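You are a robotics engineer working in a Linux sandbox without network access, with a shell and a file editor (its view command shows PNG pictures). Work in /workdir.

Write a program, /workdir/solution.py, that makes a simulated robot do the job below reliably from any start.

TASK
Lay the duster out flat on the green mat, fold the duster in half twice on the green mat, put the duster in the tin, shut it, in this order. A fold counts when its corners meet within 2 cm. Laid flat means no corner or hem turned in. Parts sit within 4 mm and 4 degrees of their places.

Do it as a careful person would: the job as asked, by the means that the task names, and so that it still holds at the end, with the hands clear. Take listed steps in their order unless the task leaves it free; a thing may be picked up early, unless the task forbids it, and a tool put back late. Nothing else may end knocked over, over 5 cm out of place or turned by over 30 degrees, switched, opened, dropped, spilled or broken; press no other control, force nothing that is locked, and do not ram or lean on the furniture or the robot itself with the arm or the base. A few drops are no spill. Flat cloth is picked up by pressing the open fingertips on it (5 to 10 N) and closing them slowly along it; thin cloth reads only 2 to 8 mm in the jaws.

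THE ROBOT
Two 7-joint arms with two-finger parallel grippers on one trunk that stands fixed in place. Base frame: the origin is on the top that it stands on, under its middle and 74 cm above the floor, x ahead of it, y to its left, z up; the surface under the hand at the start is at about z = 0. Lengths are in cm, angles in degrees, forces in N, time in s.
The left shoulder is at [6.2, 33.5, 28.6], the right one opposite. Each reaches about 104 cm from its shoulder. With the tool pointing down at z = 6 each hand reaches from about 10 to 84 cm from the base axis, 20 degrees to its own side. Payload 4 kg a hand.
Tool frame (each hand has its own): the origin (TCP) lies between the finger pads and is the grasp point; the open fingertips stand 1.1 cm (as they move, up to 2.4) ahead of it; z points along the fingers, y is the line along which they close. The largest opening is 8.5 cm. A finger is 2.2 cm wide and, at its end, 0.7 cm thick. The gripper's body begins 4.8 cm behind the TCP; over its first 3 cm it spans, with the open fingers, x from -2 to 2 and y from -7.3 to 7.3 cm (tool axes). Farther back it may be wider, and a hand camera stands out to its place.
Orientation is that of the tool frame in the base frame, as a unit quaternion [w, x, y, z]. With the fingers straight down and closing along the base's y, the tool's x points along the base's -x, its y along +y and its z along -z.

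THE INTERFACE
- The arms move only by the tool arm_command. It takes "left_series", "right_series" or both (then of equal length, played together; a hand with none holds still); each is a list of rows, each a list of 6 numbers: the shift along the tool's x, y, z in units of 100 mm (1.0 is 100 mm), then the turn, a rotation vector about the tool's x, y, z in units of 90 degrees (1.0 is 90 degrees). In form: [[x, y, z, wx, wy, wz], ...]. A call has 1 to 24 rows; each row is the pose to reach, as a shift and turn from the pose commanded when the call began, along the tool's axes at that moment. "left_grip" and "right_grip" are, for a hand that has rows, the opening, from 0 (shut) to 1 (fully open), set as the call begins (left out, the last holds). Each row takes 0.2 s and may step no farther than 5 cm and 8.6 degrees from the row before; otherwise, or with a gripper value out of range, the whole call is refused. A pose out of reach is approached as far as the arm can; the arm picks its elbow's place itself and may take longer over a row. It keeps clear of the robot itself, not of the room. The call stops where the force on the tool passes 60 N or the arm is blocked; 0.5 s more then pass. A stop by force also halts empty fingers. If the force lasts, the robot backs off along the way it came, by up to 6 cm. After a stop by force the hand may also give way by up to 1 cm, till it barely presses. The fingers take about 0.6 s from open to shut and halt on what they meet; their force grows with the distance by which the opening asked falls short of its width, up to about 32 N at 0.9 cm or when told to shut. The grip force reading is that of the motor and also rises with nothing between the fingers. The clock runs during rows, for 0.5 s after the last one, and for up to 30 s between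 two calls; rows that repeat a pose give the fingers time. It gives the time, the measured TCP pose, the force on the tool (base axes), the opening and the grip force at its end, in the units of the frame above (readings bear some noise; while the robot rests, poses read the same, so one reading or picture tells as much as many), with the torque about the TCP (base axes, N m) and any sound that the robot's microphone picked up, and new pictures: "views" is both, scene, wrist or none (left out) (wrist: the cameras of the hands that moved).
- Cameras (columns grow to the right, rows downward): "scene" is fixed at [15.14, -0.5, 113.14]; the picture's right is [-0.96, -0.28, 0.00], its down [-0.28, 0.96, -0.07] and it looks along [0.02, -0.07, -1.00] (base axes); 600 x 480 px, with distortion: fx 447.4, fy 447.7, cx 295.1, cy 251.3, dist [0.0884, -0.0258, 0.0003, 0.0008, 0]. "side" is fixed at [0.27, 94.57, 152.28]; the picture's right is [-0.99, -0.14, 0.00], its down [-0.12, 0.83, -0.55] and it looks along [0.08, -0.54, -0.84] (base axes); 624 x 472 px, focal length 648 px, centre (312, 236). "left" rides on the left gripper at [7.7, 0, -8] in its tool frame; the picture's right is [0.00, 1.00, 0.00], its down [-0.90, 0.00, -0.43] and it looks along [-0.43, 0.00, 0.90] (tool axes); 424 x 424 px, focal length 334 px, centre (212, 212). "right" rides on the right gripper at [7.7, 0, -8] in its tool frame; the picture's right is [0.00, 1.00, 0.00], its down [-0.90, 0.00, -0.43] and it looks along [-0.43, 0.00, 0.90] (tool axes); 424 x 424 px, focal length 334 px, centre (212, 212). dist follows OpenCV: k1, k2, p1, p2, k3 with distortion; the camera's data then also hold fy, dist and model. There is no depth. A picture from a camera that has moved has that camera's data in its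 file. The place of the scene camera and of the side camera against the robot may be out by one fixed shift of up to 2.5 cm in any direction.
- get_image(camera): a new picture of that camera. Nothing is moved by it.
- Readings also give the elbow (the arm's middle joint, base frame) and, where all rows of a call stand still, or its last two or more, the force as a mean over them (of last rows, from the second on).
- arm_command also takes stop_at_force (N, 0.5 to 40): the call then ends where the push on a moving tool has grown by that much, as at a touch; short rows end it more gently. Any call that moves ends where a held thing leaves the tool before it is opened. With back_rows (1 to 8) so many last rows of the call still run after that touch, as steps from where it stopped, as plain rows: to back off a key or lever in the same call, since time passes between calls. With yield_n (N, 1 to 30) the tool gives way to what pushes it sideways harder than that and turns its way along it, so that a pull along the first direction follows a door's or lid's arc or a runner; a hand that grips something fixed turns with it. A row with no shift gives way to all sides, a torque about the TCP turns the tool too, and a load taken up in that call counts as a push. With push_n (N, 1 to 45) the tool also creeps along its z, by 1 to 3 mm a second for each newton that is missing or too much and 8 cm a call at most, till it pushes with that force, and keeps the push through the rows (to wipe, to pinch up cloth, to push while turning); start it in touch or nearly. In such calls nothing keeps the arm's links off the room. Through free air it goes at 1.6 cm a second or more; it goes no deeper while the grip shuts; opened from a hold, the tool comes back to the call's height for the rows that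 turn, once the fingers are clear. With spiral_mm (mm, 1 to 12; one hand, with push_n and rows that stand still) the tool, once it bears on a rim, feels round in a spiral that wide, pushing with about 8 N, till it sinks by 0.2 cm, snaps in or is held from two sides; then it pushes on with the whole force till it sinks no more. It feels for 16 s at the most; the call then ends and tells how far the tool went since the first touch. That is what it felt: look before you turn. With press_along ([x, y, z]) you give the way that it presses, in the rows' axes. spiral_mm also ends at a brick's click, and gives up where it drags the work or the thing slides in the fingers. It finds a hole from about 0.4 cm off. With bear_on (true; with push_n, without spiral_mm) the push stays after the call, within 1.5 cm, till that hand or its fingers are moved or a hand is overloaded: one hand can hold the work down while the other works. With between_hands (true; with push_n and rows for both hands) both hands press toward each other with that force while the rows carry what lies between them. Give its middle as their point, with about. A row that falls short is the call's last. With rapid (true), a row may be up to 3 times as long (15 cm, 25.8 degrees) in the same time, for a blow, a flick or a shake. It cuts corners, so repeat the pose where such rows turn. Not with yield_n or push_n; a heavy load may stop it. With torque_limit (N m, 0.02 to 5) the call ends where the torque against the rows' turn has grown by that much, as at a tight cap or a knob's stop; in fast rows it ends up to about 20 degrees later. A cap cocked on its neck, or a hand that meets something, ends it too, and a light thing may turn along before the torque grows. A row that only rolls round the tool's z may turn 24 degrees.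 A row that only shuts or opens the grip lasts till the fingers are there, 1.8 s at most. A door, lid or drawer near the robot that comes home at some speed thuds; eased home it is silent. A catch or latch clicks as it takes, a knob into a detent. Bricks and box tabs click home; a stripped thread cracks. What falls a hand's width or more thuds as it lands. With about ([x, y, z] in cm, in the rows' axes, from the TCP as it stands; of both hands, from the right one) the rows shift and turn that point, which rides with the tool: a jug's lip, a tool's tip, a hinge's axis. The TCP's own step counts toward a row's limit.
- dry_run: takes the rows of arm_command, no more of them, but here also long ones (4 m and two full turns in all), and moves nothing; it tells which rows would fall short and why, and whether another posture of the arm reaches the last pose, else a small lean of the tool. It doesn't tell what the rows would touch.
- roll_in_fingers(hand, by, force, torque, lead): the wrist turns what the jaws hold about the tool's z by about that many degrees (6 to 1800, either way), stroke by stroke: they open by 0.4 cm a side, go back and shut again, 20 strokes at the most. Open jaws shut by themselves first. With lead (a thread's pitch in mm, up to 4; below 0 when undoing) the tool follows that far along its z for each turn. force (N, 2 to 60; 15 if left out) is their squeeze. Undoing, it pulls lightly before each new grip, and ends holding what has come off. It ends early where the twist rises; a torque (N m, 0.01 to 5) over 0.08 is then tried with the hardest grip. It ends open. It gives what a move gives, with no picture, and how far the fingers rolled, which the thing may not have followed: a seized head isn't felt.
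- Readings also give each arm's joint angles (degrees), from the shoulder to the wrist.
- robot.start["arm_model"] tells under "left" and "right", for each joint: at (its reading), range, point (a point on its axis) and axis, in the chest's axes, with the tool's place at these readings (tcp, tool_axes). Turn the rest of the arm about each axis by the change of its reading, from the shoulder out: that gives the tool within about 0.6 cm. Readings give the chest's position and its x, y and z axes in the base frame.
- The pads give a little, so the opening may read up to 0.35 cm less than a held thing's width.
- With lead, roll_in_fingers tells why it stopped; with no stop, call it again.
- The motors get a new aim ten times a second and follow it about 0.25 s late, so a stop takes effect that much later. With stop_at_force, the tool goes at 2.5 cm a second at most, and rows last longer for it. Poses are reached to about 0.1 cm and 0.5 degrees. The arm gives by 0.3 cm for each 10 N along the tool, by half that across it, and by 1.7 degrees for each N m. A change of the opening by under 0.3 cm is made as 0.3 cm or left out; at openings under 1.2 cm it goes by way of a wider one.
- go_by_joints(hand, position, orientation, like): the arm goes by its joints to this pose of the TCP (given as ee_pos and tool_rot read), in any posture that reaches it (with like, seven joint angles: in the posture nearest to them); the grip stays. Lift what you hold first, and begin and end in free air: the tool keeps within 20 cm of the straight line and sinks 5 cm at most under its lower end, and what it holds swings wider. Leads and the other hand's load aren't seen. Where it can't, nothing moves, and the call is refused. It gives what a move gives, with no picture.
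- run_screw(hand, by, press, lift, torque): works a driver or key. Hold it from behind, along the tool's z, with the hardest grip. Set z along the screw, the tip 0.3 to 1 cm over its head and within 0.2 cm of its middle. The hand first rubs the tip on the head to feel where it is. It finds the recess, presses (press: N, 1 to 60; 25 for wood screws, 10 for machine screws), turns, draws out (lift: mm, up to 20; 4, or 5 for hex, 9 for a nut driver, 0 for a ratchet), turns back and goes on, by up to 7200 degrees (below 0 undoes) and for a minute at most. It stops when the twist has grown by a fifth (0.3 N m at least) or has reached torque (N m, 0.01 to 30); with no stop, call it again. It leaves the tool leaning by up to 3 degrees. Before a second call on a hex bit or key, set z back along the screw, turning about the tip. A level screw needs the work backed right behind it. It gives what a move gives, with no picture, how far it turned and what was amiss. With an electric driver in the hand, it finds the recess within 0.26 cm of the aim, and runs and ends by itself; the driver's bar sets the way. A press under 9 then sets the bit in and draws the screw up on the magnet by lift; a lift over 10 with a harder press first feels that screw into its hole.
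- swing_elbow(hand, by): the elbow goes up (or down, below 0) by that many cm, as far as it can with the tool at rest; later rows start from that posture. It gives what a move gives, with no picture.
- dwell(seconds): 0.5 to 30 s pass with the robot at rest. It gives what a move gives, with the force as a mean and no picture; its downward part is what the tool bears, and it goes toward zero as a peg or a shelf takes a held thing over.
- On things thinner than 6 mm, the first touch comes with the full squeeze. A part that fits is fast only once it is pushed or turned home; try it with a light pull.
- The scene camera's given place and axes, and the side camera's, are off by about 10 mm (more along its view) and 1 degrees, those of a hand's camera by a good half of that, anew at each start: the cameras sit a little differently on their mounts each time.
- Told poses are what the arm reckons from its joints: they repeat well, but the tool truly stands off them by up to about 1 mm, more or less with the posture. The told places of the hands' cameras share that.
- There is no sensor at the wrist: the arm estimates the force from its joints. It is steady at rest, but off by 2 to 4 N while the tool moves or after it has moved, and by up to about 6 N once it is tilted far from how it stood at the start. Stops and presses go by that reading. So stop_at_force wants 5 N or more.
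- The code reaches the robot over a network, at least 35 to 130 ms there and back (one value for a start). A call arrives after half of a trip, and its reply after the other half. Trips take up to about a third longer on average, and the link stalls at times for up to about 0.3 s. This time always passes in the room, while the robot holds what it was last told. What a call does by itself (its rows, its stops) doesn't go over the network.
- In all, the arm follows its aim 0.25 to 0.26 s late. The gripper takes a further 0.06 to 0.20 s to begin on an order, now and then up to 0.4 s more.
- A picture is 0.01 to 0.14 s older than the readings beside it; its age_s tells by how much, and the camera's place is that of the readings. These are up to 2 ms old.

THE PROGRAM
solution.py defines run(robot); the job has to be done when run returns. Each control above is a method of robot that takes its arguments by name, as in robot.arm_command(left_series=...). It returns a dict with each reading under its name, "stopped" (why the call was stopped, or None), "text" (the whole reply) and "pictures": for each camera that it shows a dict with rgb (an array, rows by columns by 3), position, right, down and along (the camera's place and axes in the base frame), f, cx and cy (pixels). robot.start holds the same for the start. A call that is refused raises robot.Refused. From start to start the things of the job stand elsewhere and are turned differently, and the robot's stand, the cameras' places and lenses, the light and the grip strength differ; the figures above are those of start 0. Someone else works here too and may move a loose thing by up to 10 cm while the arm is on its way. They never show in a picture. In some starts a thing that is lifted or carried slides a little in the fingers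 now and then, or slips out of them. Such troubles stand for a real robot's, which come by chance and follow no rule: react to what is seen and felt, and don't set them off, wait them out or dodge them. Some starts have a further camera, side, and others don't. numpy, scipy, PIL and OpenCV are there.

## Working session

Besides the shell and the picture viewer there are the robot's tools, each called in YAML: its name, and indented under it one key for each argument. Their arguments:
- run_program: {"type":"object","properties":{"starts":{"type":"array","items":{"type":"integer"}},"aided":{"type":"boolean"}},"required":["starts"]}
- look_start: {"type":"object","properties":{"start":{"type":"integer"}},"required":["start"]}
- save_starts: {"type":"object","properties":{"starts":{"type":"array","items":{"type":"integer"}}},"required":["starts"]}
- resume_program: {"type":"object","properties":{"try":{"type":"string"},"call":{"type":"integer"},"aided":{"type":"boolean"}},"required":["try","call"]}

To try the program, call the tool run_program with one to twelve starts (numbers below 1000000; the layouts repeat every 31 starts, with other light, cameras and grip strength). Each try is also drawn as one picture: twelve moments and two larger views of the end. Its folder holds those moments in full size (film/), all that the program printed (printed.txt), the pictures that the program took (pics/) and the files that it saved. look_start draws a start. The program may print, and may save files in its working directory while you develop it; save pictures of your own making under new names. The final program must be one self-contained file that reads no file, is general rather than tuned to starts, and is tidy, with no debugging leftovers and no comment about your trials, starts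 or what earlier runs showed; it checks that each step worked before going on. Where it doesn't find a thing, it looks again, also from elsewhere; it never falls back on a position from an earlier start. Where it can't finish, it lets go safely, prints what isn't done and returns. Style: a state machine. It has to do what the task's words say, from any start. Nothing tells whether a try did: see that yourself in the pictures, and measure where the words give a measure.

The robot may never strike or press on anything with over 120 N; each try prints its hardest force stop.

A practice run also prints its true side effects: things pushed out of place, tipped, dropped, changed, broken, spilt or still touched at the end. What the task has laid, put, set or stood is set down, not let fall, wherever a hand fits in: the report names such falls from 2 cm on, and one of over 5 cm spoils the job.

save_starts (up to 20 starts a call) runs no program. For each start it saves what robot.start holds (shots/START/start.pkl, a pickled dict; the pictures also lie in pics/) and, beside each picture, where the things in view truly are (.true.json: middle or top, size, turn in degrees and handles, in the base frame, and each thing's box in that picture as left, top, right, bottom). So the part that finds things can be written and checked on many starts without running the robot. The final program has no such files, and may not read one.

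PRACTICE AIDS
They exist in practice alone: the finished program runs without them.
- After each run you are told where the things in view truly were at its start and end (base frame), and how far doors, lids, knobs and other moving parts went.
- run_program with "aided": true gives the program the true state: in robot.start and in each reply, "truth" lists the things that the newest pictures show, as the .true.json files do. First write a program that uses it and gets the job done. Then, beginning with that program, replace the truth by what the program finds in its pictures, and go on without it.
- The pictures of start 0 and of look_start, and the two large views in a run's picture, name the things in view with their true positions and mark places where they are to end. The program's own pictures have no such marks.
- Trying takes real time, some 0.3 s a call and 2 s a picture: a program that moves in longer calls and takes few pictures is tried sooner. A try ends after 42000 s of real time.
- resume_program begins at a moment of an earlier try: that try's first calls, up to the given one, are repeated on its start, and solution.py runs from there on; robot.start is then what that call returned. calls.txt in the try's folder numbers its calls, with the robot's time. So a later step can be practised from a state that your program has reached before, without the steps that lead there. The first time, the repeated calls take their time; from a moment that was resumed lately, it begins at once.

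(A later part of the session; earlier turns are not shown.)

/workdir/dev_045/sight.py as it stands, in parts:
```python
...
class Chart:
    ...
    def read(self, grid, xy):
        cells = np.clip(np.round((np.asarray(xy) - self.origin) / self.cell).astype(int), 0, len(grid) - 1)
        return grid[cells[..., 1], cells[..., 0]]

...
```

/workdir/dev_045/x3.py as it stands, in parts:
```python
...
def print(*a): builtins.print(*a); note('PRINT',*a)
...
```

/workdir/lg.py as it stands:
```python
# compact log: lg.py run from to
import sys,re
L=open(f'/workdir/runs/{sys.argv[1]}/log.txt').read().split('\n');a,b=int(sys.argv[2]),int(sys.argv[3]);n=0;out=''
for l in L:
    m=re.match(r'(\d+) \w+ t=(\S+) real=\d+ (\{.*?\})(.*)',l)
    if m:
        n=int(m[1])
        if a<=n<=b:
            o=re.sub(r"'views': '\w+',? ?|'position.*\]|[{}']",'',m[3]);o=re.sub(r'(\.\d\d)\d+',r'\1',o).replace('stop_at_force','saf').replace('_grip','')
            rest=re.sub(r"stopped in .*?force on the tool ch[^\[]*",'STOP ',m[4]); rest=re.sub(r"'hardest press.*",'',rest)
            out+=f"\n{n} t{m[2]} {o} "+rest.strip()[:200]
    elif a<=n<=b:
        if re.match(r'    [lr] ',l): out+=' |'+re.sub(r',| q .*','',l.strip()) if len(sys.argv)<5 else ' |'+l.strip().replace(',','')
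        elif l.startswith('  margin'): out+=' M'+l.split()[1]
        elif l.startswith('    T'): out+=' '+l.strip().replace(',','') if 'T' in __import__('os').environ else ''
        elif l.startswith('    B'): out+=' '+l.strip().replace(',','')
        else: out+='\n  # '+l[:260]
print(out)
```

```bash
cd /workdir; ls runs/045_start155/r*.pkl | sed 's/.*r0*\([0-9]*\).pkl/\1/' | tr '\n' ' '; python3 lg.py 045_start155 36 56 | cut -c1-200;  python3 lg.py 045_start155 92 108 | cut -c1-200
```

```text
 2 4 7 9 14 16 19 21 23 32 33 38 41 57 60 71 80 81 83 85 86 87 88 92 94 101 108 111 119 124 137 146 147 149 151 152 153 154 157 159 170 179 180 182 184 185 186 187 190 192 203 212 213 215 217 218 219 220 223 225 227 238 247 249 251 253 254 255 256 
36 t97.2 hand: left,   |l [8.06 -14.74 37.83] F [2.7 1.0 1.3] w 8.51 0.0
37 t98.0 left: 1.0  |l [8.19 -14.69 37.85] F [0.4 1.3 0.8] w 8.51 0.1
38 t98.8   |l [8.22 -14.69 37.83] F [0.8 1.0 0.9] w 8.51 0.2 B tin [51.2 -17.1 2.5] 54.0 0 B tin lid [33.5 -42.2 1.8] 7.0 0
  # == find_duster [.] -> Outline(a0.317 open1.00 [Tip([10.4, -23.4] 108 q0.96) Tip([14.8, -23.3] 93 q1.00) Tip([15.7, -1.9] -140 q0.38) Tip([10.3, -1.8] -27 q0.44) Tip([3.4, -11.3] -31 q0.00) Tip([3.
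  # == flaws [[Tip([15.7, -1.9] 239 q0.39) Tip([3.2, -12.1] 329 q0.00) Tip([5.4, -20.8] 419 q0.00) Tip([15.8, -22.2] 509 q0.00)]] -> [22.96 3.52]
  # >> drag [. 0]
  # >> take [. left [13.4, -3.8, 0.4, -140.0, 3.1, 2.6] Tip([15.7, -1.9] -140 q0.38) [3.00 3.60 7.50 0 0.00 0.00 24]] M4.6
39 t104.3 left: 0.42  |l [12.73 -7.67 25.8] F [0.4 -1.4 3.9] w 3.57 0.0
40 t107.3 left: 0.42  |l [17.26 -0.46 13.72] F [-1.5 0.9 1.7] w 3.57 0.0
41 t108.1   |l [17.28 -0.47 13.73] F [-1.3 0.8 1.2] w 3.57 0.0 B tin [51.2 -17.1 2.5] 54.0 0 B tin lid [33.5 -42.2 1.8] 7.0 0
  # == hover [. left [13.4, -3.8, 0.4, -140.0, 3.1, 2.6] 3.60] -> Outline(a0.095 open0.63 [Tip([15.8, -2.1] -140 q0.47) Tip([10.3, -2.0] -26 q0.03)]) M0.4
42 t109.9 left: 0.42  |l [13.64 -3.91 3.64] F [-0.8 0.3 1.1] w 3.57 0.1
43 t111.3 saf: 5 STOP |l [13.62 -3.92 2.73] F [0.1 0.1 4.9] w 3.61 0.2
44 t112.3 push_n: 8.6  |l [13.63 -3.92 2.71] F [0.0 0.4 5.9] M [0.13 0.01 -0.07] w 3.61 0.7
45 t113.9 left: np.float64(0.16), push_n: 8.6  |l [13.61 -3.93 2.68] F [-1.1 2.2 10.8] M [0.18 -0.16 -0.01] w 1.41 1.0
46 t115.3 left: 0.05, push_n: 5.1  |l [13.62 -3.96 2.71] F [-1.2 0.6 5.0] M [0.02 -0.12 0.05] w 0.49 1.5
47 t116.5 left: 0.0, push_n: 4.1  |l [13.6 -4.07 2.74] F [2.3 1.8 5.6] M [-0.26 -0.13 0.18] w 0.19 43.4
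48 t117.2   |l [13.6 -4.07 2.74] F [2.5 1.8 5.4] w 0.19 43.8 M1.0
49 t118.0   |l [13.58 -4.07 3.18] F [0.2 0.1 0.9] w 0.19 44.0
  # == pinch [. left [13.5, -4.1, 0.4, -140.0, 3.1, 2.6] 3.60 7.50] -> True
  # >> trail [. left -139.98 False] M1.3
50 t122.6   |l [24.95 8.95 6.88] F [-1.1 -1.0 0.8] w 0.19 44.4
51 t125.7   |l [31.6 28.56 3.43] F [0.4 1.8 3.0] w 0.19 43.9
52 t127.1 left: 0.35  |l [31.61 28.55 3.43] F [-0.1 1.6 2.2] w 3.0 0.0
53 t128.3   |l [31.59 28.58 13.47] F [-1.5 0.9 -1.4] w 3.0 0.0
  # STATE spread after call 53 t 128.3 M2.2
54 t133.0   |l [25.22 46.34 23.86] F [0.3 -1.4 0.2] w 3.0 0.1
55 t136.2   |l [20.01 62.02 33.3] F [-0.8 -0.8 -0.5] w 3.0 0.1 M8.2
56 t140.9 right: 1.0  |r [21.07 15.01 37.88] F [0.2 -0.1 0.5] w 8.51 0.0

92 t227.3   |r [27.99 12.18 37.73] F [-2.8 -1.1 0.4] w 8.47 0.2 B tin [51.2 -17.1 2.5] 54.0 0 B tin lid [33.5 -42.2 1.8] 7.0 0
  # == find_duster [.] -> Outline(a0.960 open1.00 [Tip([36.5, 3.0] 113 q0.01) Tip([38.5, 4.8] 154 q0.02) Tip([32.8, 30.9] -118 q0.88) Tip([5.8, 23.3] -26 q0.99) Tip([13.7, -3.2] 61 q0.94)])
  # == flaws [[Tip([32.8, 30.9] 240 q0.89) Tip([5.8, 23.3] 330 q1.00) Tip([13.7, -3.2] 420 q0.95) Tip([38.5, 4.8] 510 q0.03)]] -> [1.57 1.09]
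  # >> rub_out [. Tip([38.5, 4.8] 510 q0.03)]
  # >> tug [. Tip([38.5, 4.8] 510 q0.03) [-2.4, 1.4]] M7.1
93 t229.9 right: 0.07  |r [42.01 2.7 13.65] F [-0.6 1.0 1.2] w 0.61 0.1
94 t230.7   |r [42.0 2.65 13.71] F [-0.6 0.9 0.3] w 0.61 0.0 B tin [51.2 -17.1 2.5] 54.0 0 B tin lid [33.5 -42.2 1.8] 7.0 0
  # == hover [. right [37.8, 5.2, 0.3, 150.4, -1.7, 1.0] 0.60] -> Outline(a0.056 open0.54 [Tip([36.3, 2.9] 116 q0.03) Tip([38.0, 4.7] 152 q0.00)])
  # == differs [] -> False
95 t232.5 right: 0.07  |r [37.71 5.28 3.62] F [-0.4 -0.2 0.0] w 0.61 0.1
96 t233.9 saf: 5 STOP |r [37.73 5.27 2.77] F [0.7 0.5 2.3] w 0.61 0.0
97 t234.9 push_n: 5.0  |r [37.74 5.28 2.75] F [0.2 -0.1 4.6] M [-0.07 0.16 -0.03] w 0.61 0.0
98 t236.3 push_n: 5.0  |r [35.34 6.56 2.76] F [0.8 -2.0 4.1] M [0.15 -0.12 0.09] w 0.61 0.0
99 t237.5   |r [35.28 6.54 12.58] F [-0.2 -0.1 0.1] w 0.61 0.0
  # >> tug [. Tip([37.3, 5.5] 510 q0.00) [2.9, -1.7]]
100 t238.8 right: 0.07  |r [40.5 3.62 13.65] F [-2.6 -0.3 -0.5] w 0.61 0.1
101 t239.6   |r [40.51 3.6 13.65] F [-2.0 0.2 -0.6] w 0.61 0.2 B tin [51.2 -17.1 2.5] 54.0 0 B tin lid [33.5 -42.2 1.8] 7.0 0
  # == hover [. right [36.2, 6.1, 0.3, 150.4, -1.7, 1.0] 0.60] -> Outline(a0.084 open0.54 [Tip([32.5, 1.7] 118 q0.05) Tip([35.7, 2.9] 114 q0.46) Tip([38.2, 6.9] 168 q0.01)])
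  # == differs [] -> False
102 t241.4 right: 0.07  |r [36.17 6.15 3.52] F [-1.0 -0.4 -1.4] w 0.61 0.0
103 t242.7 saf: 5 STOP |r [36.18 6.18 2.76] F [-0.1 -1.1 3.2] w 0.61 0.1
104 t243.7 push_n: 4.0  |r [36.17 6.11 2.72] F [-0.9 1.5 3.8] M [-0.28 -0.07 0.07] w 0.61 0.0
105 t245.1 push_n: 4.0  |r [39.03 4.54 2.75] F [-2.6 1.1 3.7] M [-0.12 -0.22 0.16] w 0.61 0.1
106 t246.3   |r [38.98 4.42 12.63] F [-0.9 -1.6 0.4] w 0.61 0.1
  # STATE spread after call 106 t 246.3 M7.6
107 t249.0 right: 1.0  |r [28.95 10.27 37.91] F [-1.3 -1.0 -0.7] w 8.47 0.1
108 t249.8   |r [28.97 10.26 37.82] F [-1.3 -1.0 -0.8] w 8.47 0.0 B tin [51.2 -17.1 2.5] 54.0 0 B tin lid [33.5 -42.2 1.8] 7.0 0
  # == find_duster [.] -> Outline(a0.962 open1.00 [Tip([15.0, -3.9] 60 q0.95) Tip([38.6, 1.5] 118 q0.07) Tip([41.0, 5.6] 177 q0.02) Tip([35.1, 29.4] -124 q0.98) Tip([7.9, 22.5] -28 q0.99)])
  # == flaws [[Tip([35.1, 29.4] 239 q0.99) Tip([7.9, 22.5] 329 q1.00) Tip([15.0, -3.9] 419 q0.96) Tip([38.6, 1.5] 509 q0.08)]] -> [1.88 2.87]
  # >> smooth [. R([24.88, 12.46] 14.2 [27.8, 27.8] t0.0) [Tip([35.1, 29.4] 239 q0.99) Tip([7.9, 22.5] 329 q1.00) Tip([15.0, -3.9] 419 q0.96) Tip([38.6, 1.5] 509 q0.08)] 1]
  # >> tug [. Tip([7.9, 22.5] 329 q1.00) [-1.5, 0.9]] M2.0
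```

```bash
cd /workdir; python3 c.py 5 380 045_start155 41w 60w 94w 101w 111w 045_start161 41w 60w 96w 103w 113w 045_start162 `ls runs/045_start162/r*.pkl | sed 's/.*r0*\([0-9]*\).pkl/\1/' | awk '$1>90 && $1<120 {printf "%sw ",$1}'`
```

```text
(no output)
```

View /workdir/m.png

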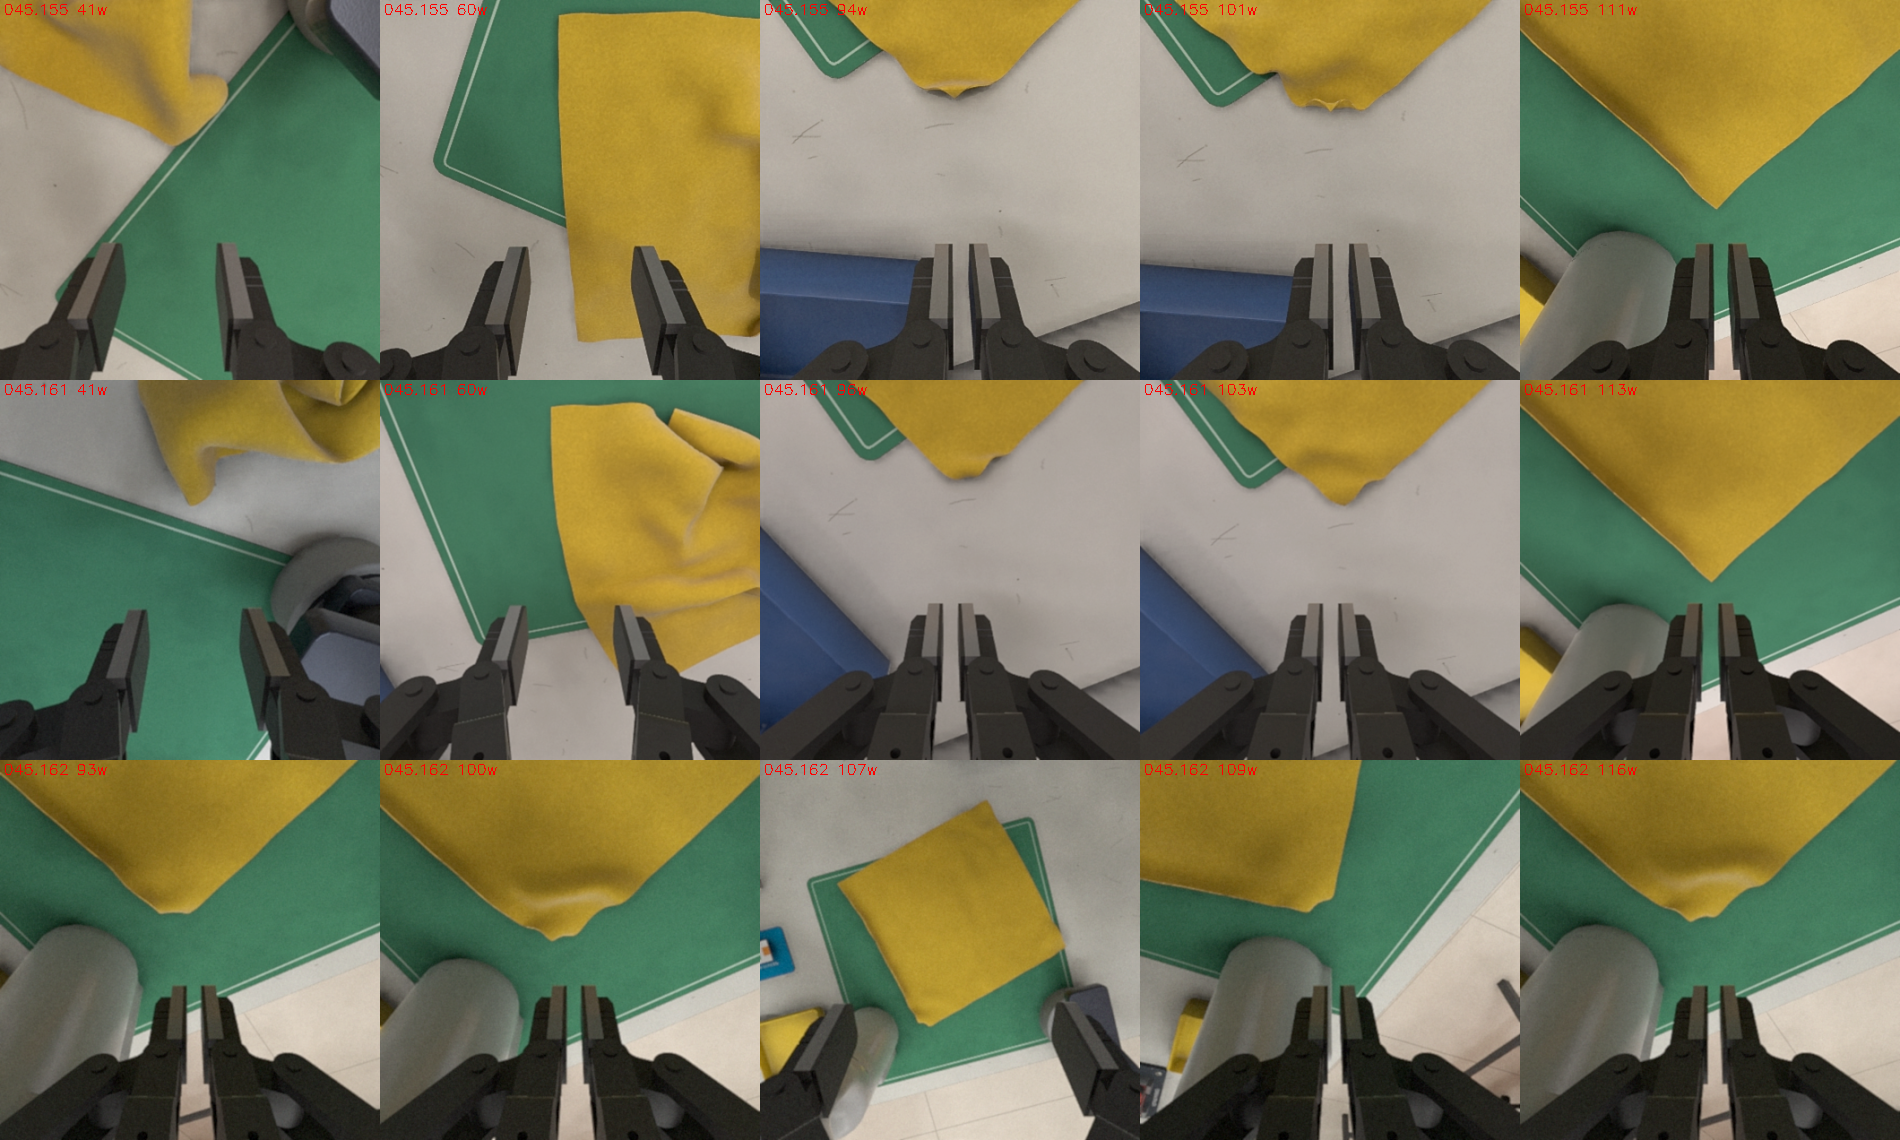

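```bash
cd /workdir; cat > t31.py <<'E'
# first drag pinch against the true corner, and that corner after the first lay
import sys,glob,re,ast,numpy as np
rows=[]
for r in sys.argv[1:]:
  for d in sorted(glob.glob(f'runs/{r}_start*'),key=lambda s:int(s.split('start')[-1])):
    try: L=open(d+'/log.txt').read().split('\n')
    except: continue
    T=None; ph=0; out=''
    for l in L:
        if l.startswith('    T'): T=np.array(ast.literal_eval(l[6:l.index(' top')]))
        if ph==0 and l.startswith('>> take [. '):
            m=re.search(r'Tip\(\[(\S+), (\S+)\] (\S+) q([\d.]+)',l); tip=np.array([float(m[1]),float(m[2])]); inw=np.radians(float(m[3])); q=float(m[4]); ph=1; T0=T
        if ph==1 and l.startswith('    l [') or ph==1 and l.startswith('    r ['): w=l.split(' w ')[1].split()[0]
        if ph==1 and l.startswith('== pinch') and l.endswith('True') and T0 is not None:
            p=np.array(ast.literal_eval(l[l.index('[',12):l.index(']')+1]))[:2]; k=np.linalg.norm(T0[:,:2]-p,axis=1).argmin(); v=T0[k,:2]-p
            u=np.array([np.cos(inw),np.sin(inw)]); out=f"{int(d.split('start')[-1])%31:2d} {d[5:8]}.{d[14:]:4} q{q:.2f} k{k} out {-v@u:4.1f} side {v[0]*u[1]-v[1]*u[0]:4.1f} z{T0[k,2]:.1f} w{w}"; ph=2
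        if ph==2 and l.startswith('>> lay'): ph=3
        if ph==3 and l.startswith('== flaws'):
            P=np.array(re.findall(r'Tip\(\[(\S+), (\S+)\]',l),float); Q=np.array(re.findall(r'q([\d.]+)\)',l),float)
            o=[np.linalg.norm(P-t[:2],axis=1).argmin() for t in T]
            rows.append(out+'  -> q '+' '.join(f'{Q[i]:.2f}' for i in o)+'  z '+' '.join(f'{z:.1f}' for z in T[:,2])+'  diag '+' '.join(f'{x:.1f}' for x in np.linalg.norm(T[:2,:2]-T[2:,:2],axis=1))); break
print('\n'.join(sorted(rows)))
E
python3 t31.py 036 037 038 039 040 041 042 043 044 045
```

```text
 0 036.0    q0.35 k3 out  0.4 side  2.4 z0.3 w0.2  -> q 0.96 0.91 1.01 0.15  z 0.3 1.0 0.9 1.1  diag 38.8 37.4
 0 038.0    q0.36 k3 out  0.5 side  2.5 z0.3 w0.24  -> q 0.46 0.91 0.99 0.39  z 0.3 1.0 1.1 0.8  diag 38.1 37.5
 0 039.0    q0.33 k3 out  0.5 side  2.5 z0.3 w0.76  -> q 0.82 0.99 0.62 0.32  z 0.1 0.7 1.3 0.8  diag 38.8 37.5
 0 044.155  q0.44 k3 out  0.5 side  2.0 z0.3 w0.19  -> q 1.00 1.01 0.85 0.26  z 0.7 1.3 1.0 0.4  diag 38.5 37.3
 0 045.155  q0.38 k3 out  0.6 side  2.4 z0.3 w0.19  -> q 0.95 1.00 0.89 0.03  z 0.3 1.2 0.9 1.3  diag 38.8 36.9
 1 036.1    q0.65 k3 out -1.2 side  0.4 z0.1 w0.24  -> q 0.00 0.99 0.00 0.04  z 0.2 1.1 0.4 0.1  diag 27.2 36.2
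 1 040.125  q0.55 k3 out -1.1 side  0.1 z0.1 w0.28  -> q 0.85 0.97 0.00 0.00  z 0.3 0.9 0.3 1.4  diag 28.4 33.0
 1 042.125  q0.54 k3 out -1.2 side -0.1 z0.1 w0.28  -> q 0.85 1.00 0.00 0.00  z 0.3 0.8 0.3 0.5  diag 25.2 34.2
 1 043.125  q0.45 k3 out -1.1 side  0.1 z0.1 w0.28  -> q 0.98 0.68 0.00 0.00  z 0.3 0.5 0.3 0.3  diag 31.9 34.6
 2 036.2    q0.53 k3 out  0.6 side -3.5 z0.1 w0.25  -> q 0.52 0.98 0.85 0.95  z 0.3 0.3 0.7 0.1  diag 37.6 38.0
 2 040.126  q0.75 k3 out  2.0 side  1.3 z0.1 w0.21  -> q 0.52 0.97 0.98 0.95  z 0.1 0.9 1.0 0.3  diag 38.2 38.6
 2 042.126  q0.70 k3 out  2.0 side  1.2 z0.1 w0.21  -> q 0.94 1.00 1.00 0.73  z 0.2 1.0 1.1 0.3  diag 38.3 38.4
 2 043.126  q0.70 k3 out  2.0 side  1.1 z0.1 w0.21  -> q 0.31 0.98 0.93 0.80  z 0.1 0.9 0.9 0.1  diag 37.2 38.2
 2 044.157  q0.67 k3 out  2.1 side  1.1 z0.1 w0.81  -> q 0.97 0.76 1.01 0.91  z 0.3 0.3 0.8 0.1  diag 38.2 38.2
 2 045.157  q0.64 k3 out  1.8 side  1.2 z0.1 w0.18  -> q 0.91 0.96 0.84 0.69  z 0.1 1.1 1.1 0.1  diag 38.8 38.2
 3 036.3    q1.00 k3 out  3.1 side  0.1 z0.2 w0.12  -> q 0.54 0.88 0.87 0.98  z 0.2 0.3 0.9 0.1  diag 38.3 38.8
 3 038.3    q1.00 k3 out  3.0 side  0.1 z0.2 w0.12  -> q 0.52 0.89 0.76 1.01  z 0.1 0.3 1.0 0.1  diag 38.1 38.9
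 3 039.3    q1.00 k3 out  3.1 side  0.2 z0.2 w0.2  -> q 0.54 0.98 0.99 0.92  z 0.1 1.0 0.9 0.6  diag 38.0 38.8
 3 044.158  q1.00 k3 out  3.1 side -0.1 z0.2 w0.21  -> q 0.68 0.94 0.89 0.91  z 0.3 0.3 1.0 0.8  diag 38.3 38.9
 3 045.158  q0.99 k3 out  3.1 side -0.2 z0.2 w0.16  -> q 0.84 0.84 0.80 0.95  z 0.3 0.3 1.0 0.1  diag 38.3 38.4
 4 036.4    q1.00 k3 out  3.0 side  0.0 z0.1 w0.05  -> q 0.90 0.95 0.86 0.99  z 0.3 1.2 0.8 0.8  diag 38.6 38.4
 4 040.128  q1.00 k3 out  3.1 side -0.0 z0.1 w0.16  -> q 0.76 0.92 0.99 0.93  z 0.6 1.0 1.1 0.1  diag 38.4 38.7
 4 042.128  q1.00 k3 out  3.1 side -0.0 z0.1 w0.16  -> q 0.95 0.92 0.93 0.99  z 0.6 1.0 1.0 0.1  diag 38.5 38.8
 4 043.128  q1.00 k3 out  3.1 side  0.0 z0.1 w0.08  -> q 1.01 0.90 0.64 0.97  z 0.1 0.2 1.4 0.4  diag 38.9 38.3
 5 036.5    q0.99 k3 out  3.3 side  0.1 z0.1 w0.19  -> q 0.66 0.99 0.52 0.92  z 0.1 0.9 1.2 0.1  diag 38.7 38.9
 5 040.129  q0.99 k3 out  3.1 side -0.1 z0.1 w0.2  -> q 0.74 0.79 0.99 0.26  z 0.2 1.0 0.8 0.1  diag 38.5 36.8
 5 042.129  q0.99 k3 out  3.1 side -0.1 z0.1 w0.2  -> q 0.72 0.87 1.01 0.99  z 0.3 1.1 0.8 0.1  diag 38.6 38.7
 5 043.129  q1.00 k3 out  3.2 side -0.1 z0.1 w0.2  -> q 0.96 0.96 0.93 1.01  z 0.8 1.0 0.8 0.1  diag 38.6 38.8
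 5 044.160  q1.00 k3 out  3.3 side -0.0 z0.1 w0.2  -> q 0.42 1.01 0.94 0.95  z 0.1 0.9 0.7 0.1  diag 38.4 38.7
 5 045.160  q0.99 k3 out  3.2 side  0.1 z0.1 w0.17  -> q 1.00 0.98 0.99 0.99  z 0.9 0.9 0.9 0.1  diag 37.5 38.9
 6 036.6    q0.04 k3 out  0.2 side -0.5 z0.1 w0.73  -> q 0.83 1.01 0.99 0.06  z 0.3 1.1 0.9 0.1  diag 38.7 36.5
 6 038.6    q0.11 k3 out  0.2 side -0.6 z0.1 w0.63  -> q 0.73 0.99 0.91 0.45  z 0.2 1.1 1.0 0.1  diag 38.5 37.8
 6 039.6    q0.11 k3 out  0.1 side -0.4 z0.1 w0.63  -> q 0.65 1.01 0.71 0.57  z 0.2 1.0 0.9 0.1  diag 38.7 37.6
 6 044.161  q0.00 k3 out  0.2 side -0.5 z0.1 w0.76  -> q 0.87 0.99 1.00 0.07  z 0.3 0.9 1.0 0.1  diag 38.7 36.3
 6 045.161  q0.01 k3 out  0.2 side -0.4 z0.1 w0.36  -> q 0.72 0.96 0.72 0.12  z 0.2 1.1 0.8 0.1  diag 38.6 37.3
 7 036.7    q0.98 k3 out  2.8 side -0.0 z0.5 w0.2  -> q 0.24 1.01 0.98 0.88  z 0.1 0.8 0.8 0.1  diag 38.2 38.7
 7 038.7    q0.97 k3 out  2.8 side  0.0 z0.5 w0.16  -> q 0.99 0.84 1.01 0.89  z 0.2 0.3 0.7 0.1  diag 39.1 38.2
 7 039.7    q0.97 k3 out  2.8 side  0.0 z0.5 w0.16  -> q 0.92 1.00 0.94 0.96  z 0.1 0.8 0.9 0.1  diag 38.7 38.4
 7 044.162  q0.96 k3 out  2.9 side -0.0 z0.5 w0.15  -> q 0.85 1.00 0.81 0.92  z 0.1 0.9 0.7 0.1  diag 38.8 38.5
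 7 045.162  q0.94 k3 out  2.9 side  0.0 z0.5 w0.15  -> q 0.47 0.06 0.87 0.93  z 0.1 0.3 1.0 0.1  diag 38.5 36.5
 8 037.8    q1.00 k3 out  3.0 side -0.9 z0.2 w0.22  -> q 0.79 0.99 0.85 0.81  z 0.1 0.8 1.1 0.4  diag 38.5 38.5
 8 038.8    q1.00 k3 out  3.2 side -1.2 z0.2 w0.22  -> q 0.80 1.00 0.97 0.68  z 0.1 1.0 1.2 1.5  diag 38.2 37.7
 8 039.8    q1.00 k3 out  3.1 side -0.0 z0.2 w0.04  -> q 0.98 0.83 1.00 0.97  z 0.6 0.3 1.2 0.4  diag 38.2 38.3
 8 044.163  q1.00 k3 out  3.2 side  0.0 z0.2 w0.03  -> q 0.99 0.90 1.00 0.96  z 0.7 1.6 0.9 0.6  diag 38.6 38.4
 8 045.163  q1.00 k3 out  3.2 side -0.0 z0.2 w0.03  -> q 0.99 0.99 0.92 0.91  z 0.6 1.0 0.8 0.5  diag 38.7 38.5
 9 036.9    q1.00 k3 out  3.0 side  1.7 z0.3 w0.16  -> q 0.35 0.99 0.75 0.62  z 0.1 1.0 1.0 1.0  diag 37.5 38.6
 9 038.9    q1.00 k3 out  3.0 side -0.0 z0.3 w0.16  -> q 0.68 1.00 0.98 0.86  z 0.3 0.8 1.0 1.0  diag 36.5 38.2
 9 039.9    q0.99 k3 out  2.9 side  2.4 z0.3 w0.16  -> q 0.63 0.94 1.01 0.96  z 0.2 1.1 0.8 0.1  diag 37.6 38.7
10 037.10   q0.99 k3 out  3.1 side  0.0 z0.1 w0.15  -> q 1.01 0.84 0.67 1.00  z 0.6 0.3 0.5 0.1  diag 38.5 38.7
10 038.10   q1.00 k3 out  3.1 side  0.0 z0.1 w0.15  -> q 1.00 0.77 0.86 0.96  z 0.7 0.3 1.0 0.1  diag 38.5 38.7
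10 039.10   q0.99 k3 out  3.1 side  0.0 z0.1 w0.15  -> q 0.99 0.86 1.00 1.01  z 0.6 0.3 0.9 0.1  diag 38.6 38.8
10 044.165  q1.00 k3 out  3.2 side  0.1 z0.1 w0.16  -> q 0.99 0.88 1.01 0.93  z 0.6 0.3 0.8 0.1  diag 38.7 38.7
10 045.165  q1.00 k3 out  3.1 side  0.1 z0.1 w0.16  -> q 1.01 0.97 0.81 1.01  z 0.7 0.9 0.9 0.1  diag 38.8 38.9
11 040.135  q0.99 k3 out  3.0 side  0.1 z0.1 w0.15  -> q 0.99 0.91 0.86 1.00  z 0.3 0.3 1.0 0.4  diag 38.3 38.3
11 042.135  q1.00 k3 out  3.0 side  0.1 z0.1 w0.15  -> q 0.96 0.73 0.88 0.96  z 0.3 0.3 1.4 0.1  diag 38.3 38.2
11 043.135  q1.00 k3 out  3.0 side  0.0 z0.1 w0.15  -> q 0.95 0.00 0.86 0.94  z 0.3 0.5 1.2 0.1  diag 38.4 28.9
12 037.12   q1.00 k3 out  3.0 side  0.2 z0.1 w0.2  -> q 0.88 0.99 0.91 0.99  z 0.3 0.8 0.9 0.1  diag 38.5 39.1
12 038.12   q0.99 k3 out  2.7 side -0.4 z0.1 w0.2  -> q 0.66 1.00 0.98 1.01  z 0.1 1.0 1.0 0.1  diag 38.4 39.1
12 039.12   q0.99 k3 out  3.1 side  0.2 z0.1 w0.2  -> q 0.92 0.98 0.84 1.01  z 0.4 0.9 1.1 0.1  diag 38.3 39.0
12 044.167  q1.00 k3 out  3.4 side -0.2 z0.1 w0.08  -> q 0.97 0.76 0.80 0.86  z 0.1 0.3 1.6 3.1  diag 38.1 35.5
12 045.167  q0.99 k3 out  3.3 side -0.0 z0.1 w0.12  -> q 0.87 0.89 0.93 0.98  z 0.4 1.1 1.0 0.1  diag 38.6 38.7
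13 037.13   q0.97 k3 out  3.1 side  0.1 z0.1 w0.2  -> q 0.82 0.84 0.98 1.00  z 0.3 0.3 1.1 0.1  diag 38.9 38.5
13 038.13   q0.96 k3 out  2.9 side  1.5 z0.1 w0.2  -> q 0.99 0.00 0.90 0.94  z 0.7 0.3 0.9 0.1  diag 38.7 33.2
13 039.13   q0.94 k3 out  2.7 side  1.8 z0.1 w0.15  -> q 0.00 0.59 0.98 0.00  z 0.7 0.3 0.7 2.3  diag 33.0 21.9
14 036.14   q0.99 k3 out  3.0 side  0.1 z0.2 w0.24  -> q 1.00 0.88 0.99 0.77  z 0.7 0.3 1.0 0.1  diag 38.9 38.1
14 038.14   q0.99 k3 out  2.9 side  0.0 z0.2 w0.21  -> q 0.68 0.91 0.94 0.96  z 0.3 0.3 0.9 0.1  diag 38.3 38.5
14 039.14   q0.98 k3 out  2.9 side  0.1 z0.2 w0.21  -> q 0.97 0.98 0.96 0.95  z 0.7 0.8 0.9 0.1  diag 38.6 38.6
14 044.169  q0.99 k3 out  3.1 side  0.0 z0.2 w0.24  -> q 0.92 0.90 0.55 0.77  z 0.4 0.3 0.8 0.1  diag 38.6 38.2
14 045.169  q0.99 k3 out  3.0 side -0.1 z0.2 w0.32  -> q 0.94 0.84 0.66 0.93  z 1.0 0.3 1.0 0.7  diag 38.6 38.0
15 040.139  q0.65 k3 out  0.3 side -0.9 z0.1 w0.52  -> q 0.00 0.00 0.99 0.00  z 0.3 0.3 0.1 0.8  diag 13.6 24.3
15 042.139  q0.70 k3 out  0.9 side -0.9 z0.1 w0.2  -> q 0.00 0.00 0.99 0.00  z 0.3 0.3 0.3 1.3  diag 14.6 29.5
15 043.139  q0.78 k3 out  0.9 side -0.8 z0.1 w0.2  -> q 0.84 0.94 0.03 0.27  z 0.2 0.9 2.2 0.1  diag 35.1 37.9
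16 037.16   q1.00 k3 out  3.1 side -0.0 z0.2 w0.19  -> q 1.00 1.00 0.00 0.82  z 0.7 0.9 0.3 0.1  diag 30.6 37.8
16 040.140  q0.98 k3 out  3.1 side -0.0 z0.2 w0.17  -> q 0.96 0.97 0.00 0.00  z 0.1 0.4 0.4 2.6  diag 31.3 26.7
16 042.140  q0.99 k3 out  3.1 side -0.0 z0.2 w0.17  -> q 0.82 0.84 0.96 0.89  z 0.1 1.0 1.0 0.1  diag 38.5 38.8
16 043.140  q0.97 k3 out  3.1 side -0.0 z0.2 w0.07  -> q 0.92 1.00 0.74 0.99  z 0.5 0.8 1.1 0.1  diag 38.8 38.7
17 037.17   q0.99 k3 out  3.1 side  0.1 z0.1 w0.13  -> q 0.96 0.89 0.81 0.00  z 0.1 0.2 1.3 0.4  diag 38.9 28.5
17 040.141  q1.00 k3 out  3.1 side  0.1 z0.1 w0.11  -> q 0.95 0.95 0.93 1.01  z 0.3 1.2 0.9 0.1  diag 38.6 38.7
17 042.141  q1.00 k3 out  3.0 side -0.0 z0.1 w0.18  -> q 0.82 0.95 0.98 0.94  z 0.3 0.9 1.0 0.5  diag 38.5 38.7
17 043.141  q1.00 k3 out  3.5 side -0.2 z0.1 w0.18  -> q 0.95 0.93 0.97 1.01  z 0.3 1.1 0.8 0.1  diag 38.7 38.9
18 037.18   q0.97 k3 out  3.1 side  0.1 z0.1 w0.19  -> q 0.83 0.84 0.92 0.99  z 1.4 1.0 1.1 0.1  diag 37.9 38.7
18 038.18   q0.98 k3 out  3.2 side  0.1 z0.1 w0.19  -> q 0.99 0.91 0.84 0.90  z 1.2 1.1 1.0 0.7  diag 38.4 38.6
18 039.18   q0.98 k3 out  3.1 side  0.1 z0.1 w0.19  -> q 1.01 0.88 0.98 0.95  z 1.1 1.1 1.0 0.2  diag 38.6 38.7
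18 044.173  q0.98 k3 out  2.9 side -0.1 z0.1 w0.2  -> q 0.90 0.90 0.97 0.92  z 1.4 1.0 1.0 0.1  diag 38.3 38.8
18 045.173  q0.98 k3 out  3.0 side -0.1 z0.1 w0.2  -> q 0.96 0.98 0.95 0.99  z 1.4 1.0 0.8 0.1  diag 38.3 38.8
19 036.19   q0.99 k3 out  3.0 side  0.1 z0.2 w0.24  -> q 1.00 0.92 0.94 0.58  z 0.5 0.4 1.0 0.1  diag 37.2 36.5
19 040.143  q0.98 k3 out  3.2 side  0.1 z0.2 w0.25  -> q 0.92 0.66 0.73 0.00  z 0.5 0.3 1.4 0.3  diag 37.6 33.5
19 042.143  q0.98 k3 out  3.1 side  0.1 z0.2 w0.25  -> q 1.01 0.96 0.70 0.96  z 0.8 1.0 0.9 0.1  diag 38.7 38.2
19 043.143  q0.99 k3 out  3.1 side  0.0 z0.2 w0.25  -> q 1.00 0.94 1.00 0.98  z 1.0 1.1 0.5 0.1  diag 37.6 36.6
20 037.20   q0.99 k3 out  3.0 side -0.1 z0.2 w0.19  -> q 0.87 1.01 0.99 0.00  z 0.5 1.2 0.3 0.1  diag 37.6 35.1
20 040.144  q1.00 k3 out  2.7 side  0.1 z0.2 w0.16  -> q 0.89 0.99 0.98 0.99  z 0.2 0.9 0.8 0.1  diag 38.6 38.9
20 042.144  q1.00 k3 out  3.6 side -1.2 z0.2 w0.16  -> q 0.74 0.98 0.84 1.01  z 0.1 1.0 0.9 0.1  diag 38.6 38.7
20 043.144  q1.00 k3 out  3.1 side  0.4 z0.2 w0.2  -> q 1.01 0.97 0.95 0.93  z 0.3 1.0 1.0 0.1  diag 38.2 38.5
21 036.21   q0.98 k3 out  3.0 side -0.0 z0.1 w0.22  -> q 1.01 0.93 0.99 0.87  z 0.4 0.3 0.9 0.1  diag 38.8 36.5
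21 040.145  q0.96 k3 out  3.1 side -0.1 z0.1 w0.2  -> q 0.99 0.45 1.00 0.93  z 0.8 0.3 0.8 0.4  diag 38.3 33.8
21 042.145  q0.97 k3 out  3.0 side  0.1 z0.1 w0.2  -> q 1.00 0.91 0.85 0.97  z 0.8 0.3 0.7 0.1  diag 38.3 38.5
21 043.145  q0.95 k3 out  3.1 side -0.1 z0.1 w0.2  -> q 1.01 0.80 1.01 0.94  z 0.9 0.3 0.9 0.1  diag 38.6 38.7
22 037.22   q0.40 k3 out  1.0 side -2.2 z0.1 w0.83  -> q 0.98 1.01 0.98 0.46  z 0.5 0.9 1.1 0.1  diag 38.8 37.7
22 040.146  q0.77 k3 out  1.1 side -2.4 z0.1 w0.25  -> q 0.88 1.00 0.50 0.16  z 0.6 0.9 1.2 0.1  diag 38.7 37.9
22 042.146  q0.72 k3 out  1.1 side -2.4 z0.1 w0.81  -> q 1.01 1.00 0.69 0.63  z 0.8 0.9 1.1 0.1  diag 38.8 37.6
22 043.146  q0.70 k3 out  1.1 side -2.4 z0.1 w0.28  -> q 0.98 0.85 0.98 0.00  z 0.3 0.3 0.3 0.3  diag 4.0 29.0
24 037.24   q1.00 k3 out  3.1 side -0.1 z0.2 w0.15  -> q 0.64 0.80 1.00 0.98  z 0.2 1.5 0.8 0.1  diag 38.6 38.4
25 037.25   q1.00 k3 out  2.9 side  0.1 z0.4 w0.2  -> q 0.97 0.85 1.01 0.89  z 0.3 1.1 0.9 0.7  diag 38.6 38.8
26 037.26   q1.00 k3 out  3.2 side  0.0 z0.2 w0.17  -> q 0.85 1.00 0.92 0.98  z 0.3 1.0 1.0 0.1  diag 38.6 38.8
26 038.26   q0.99 k3 out  3.2 side -0.0 z0.2 w0.17  -> q 0.98 0.75 1.00 0.98  z 0.3 0.3 0.9 0.1  diag 38.3 38.4
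26 039.26   q1.00 k3 out  3.2 side -0.0 z0.2 w0.17  -> q 0.85 0.05 0.96 0.99  z 0.2 0.3 1.1 0.1  diag 38.5 37.1
26 044.181  q1.00 k3 out  3.1 side -0.0 z0.2 w0.07  -> q 0.94 0.94 0.94 0.99  z 0.1 0.3 0.3 1.5  diag 38.8 38.1
26 045.181  q1.00 k3 out  3.1 side  0.1 z0.2 w0.17  -> q 0.93 0.80 0.97 0.99  z 0.3 0.3 0.8 0.1  diag 38.4 38.6
```

```bash
cd /workdir; ls -d runs/*start{23,27,28,29,30,54,58,59,60,61} 2>/dev/null | tr '\n' ' '; A=9,-14,16 python3 st.py 400 4 045_start155:20-45 043_start125:20-45 045_start157:20-45 045_start161:20-45 043_start139:20-45 043_start146:20-45 045_start160:20-45 045_start165:20-45
```

```text
runs/014_start27 runs/016_start58 runs/030_start23 runs/034_start23 
```

View /workdir/m.png

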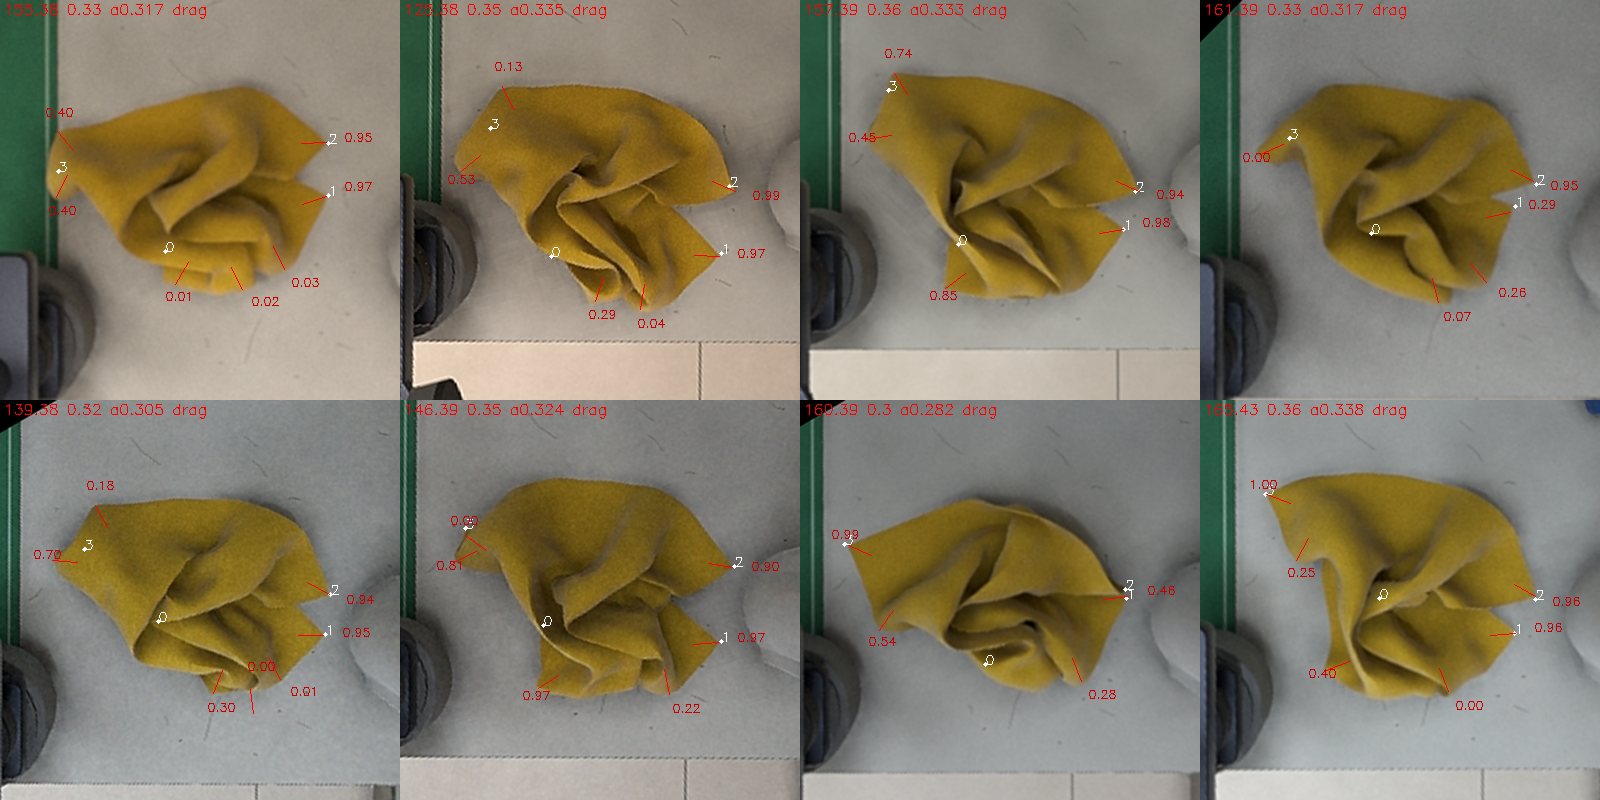

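```bash
cd /workdir; A=27,15,21 python3 st.py 380 5 040_start125:45-100 042_start125:45-100 043_start125:45-65 040_start139:45-100 042_start139:45-65 043_start139:45-100 043_start146:45-100 042_start146:45-65 045_start157:45-65 045_start160:45-65 045_start165:45-65 045_start167:45-65 045_start169:45-65 045_start173:45-65 045_start181:45-65
```

```text
(no output)
```

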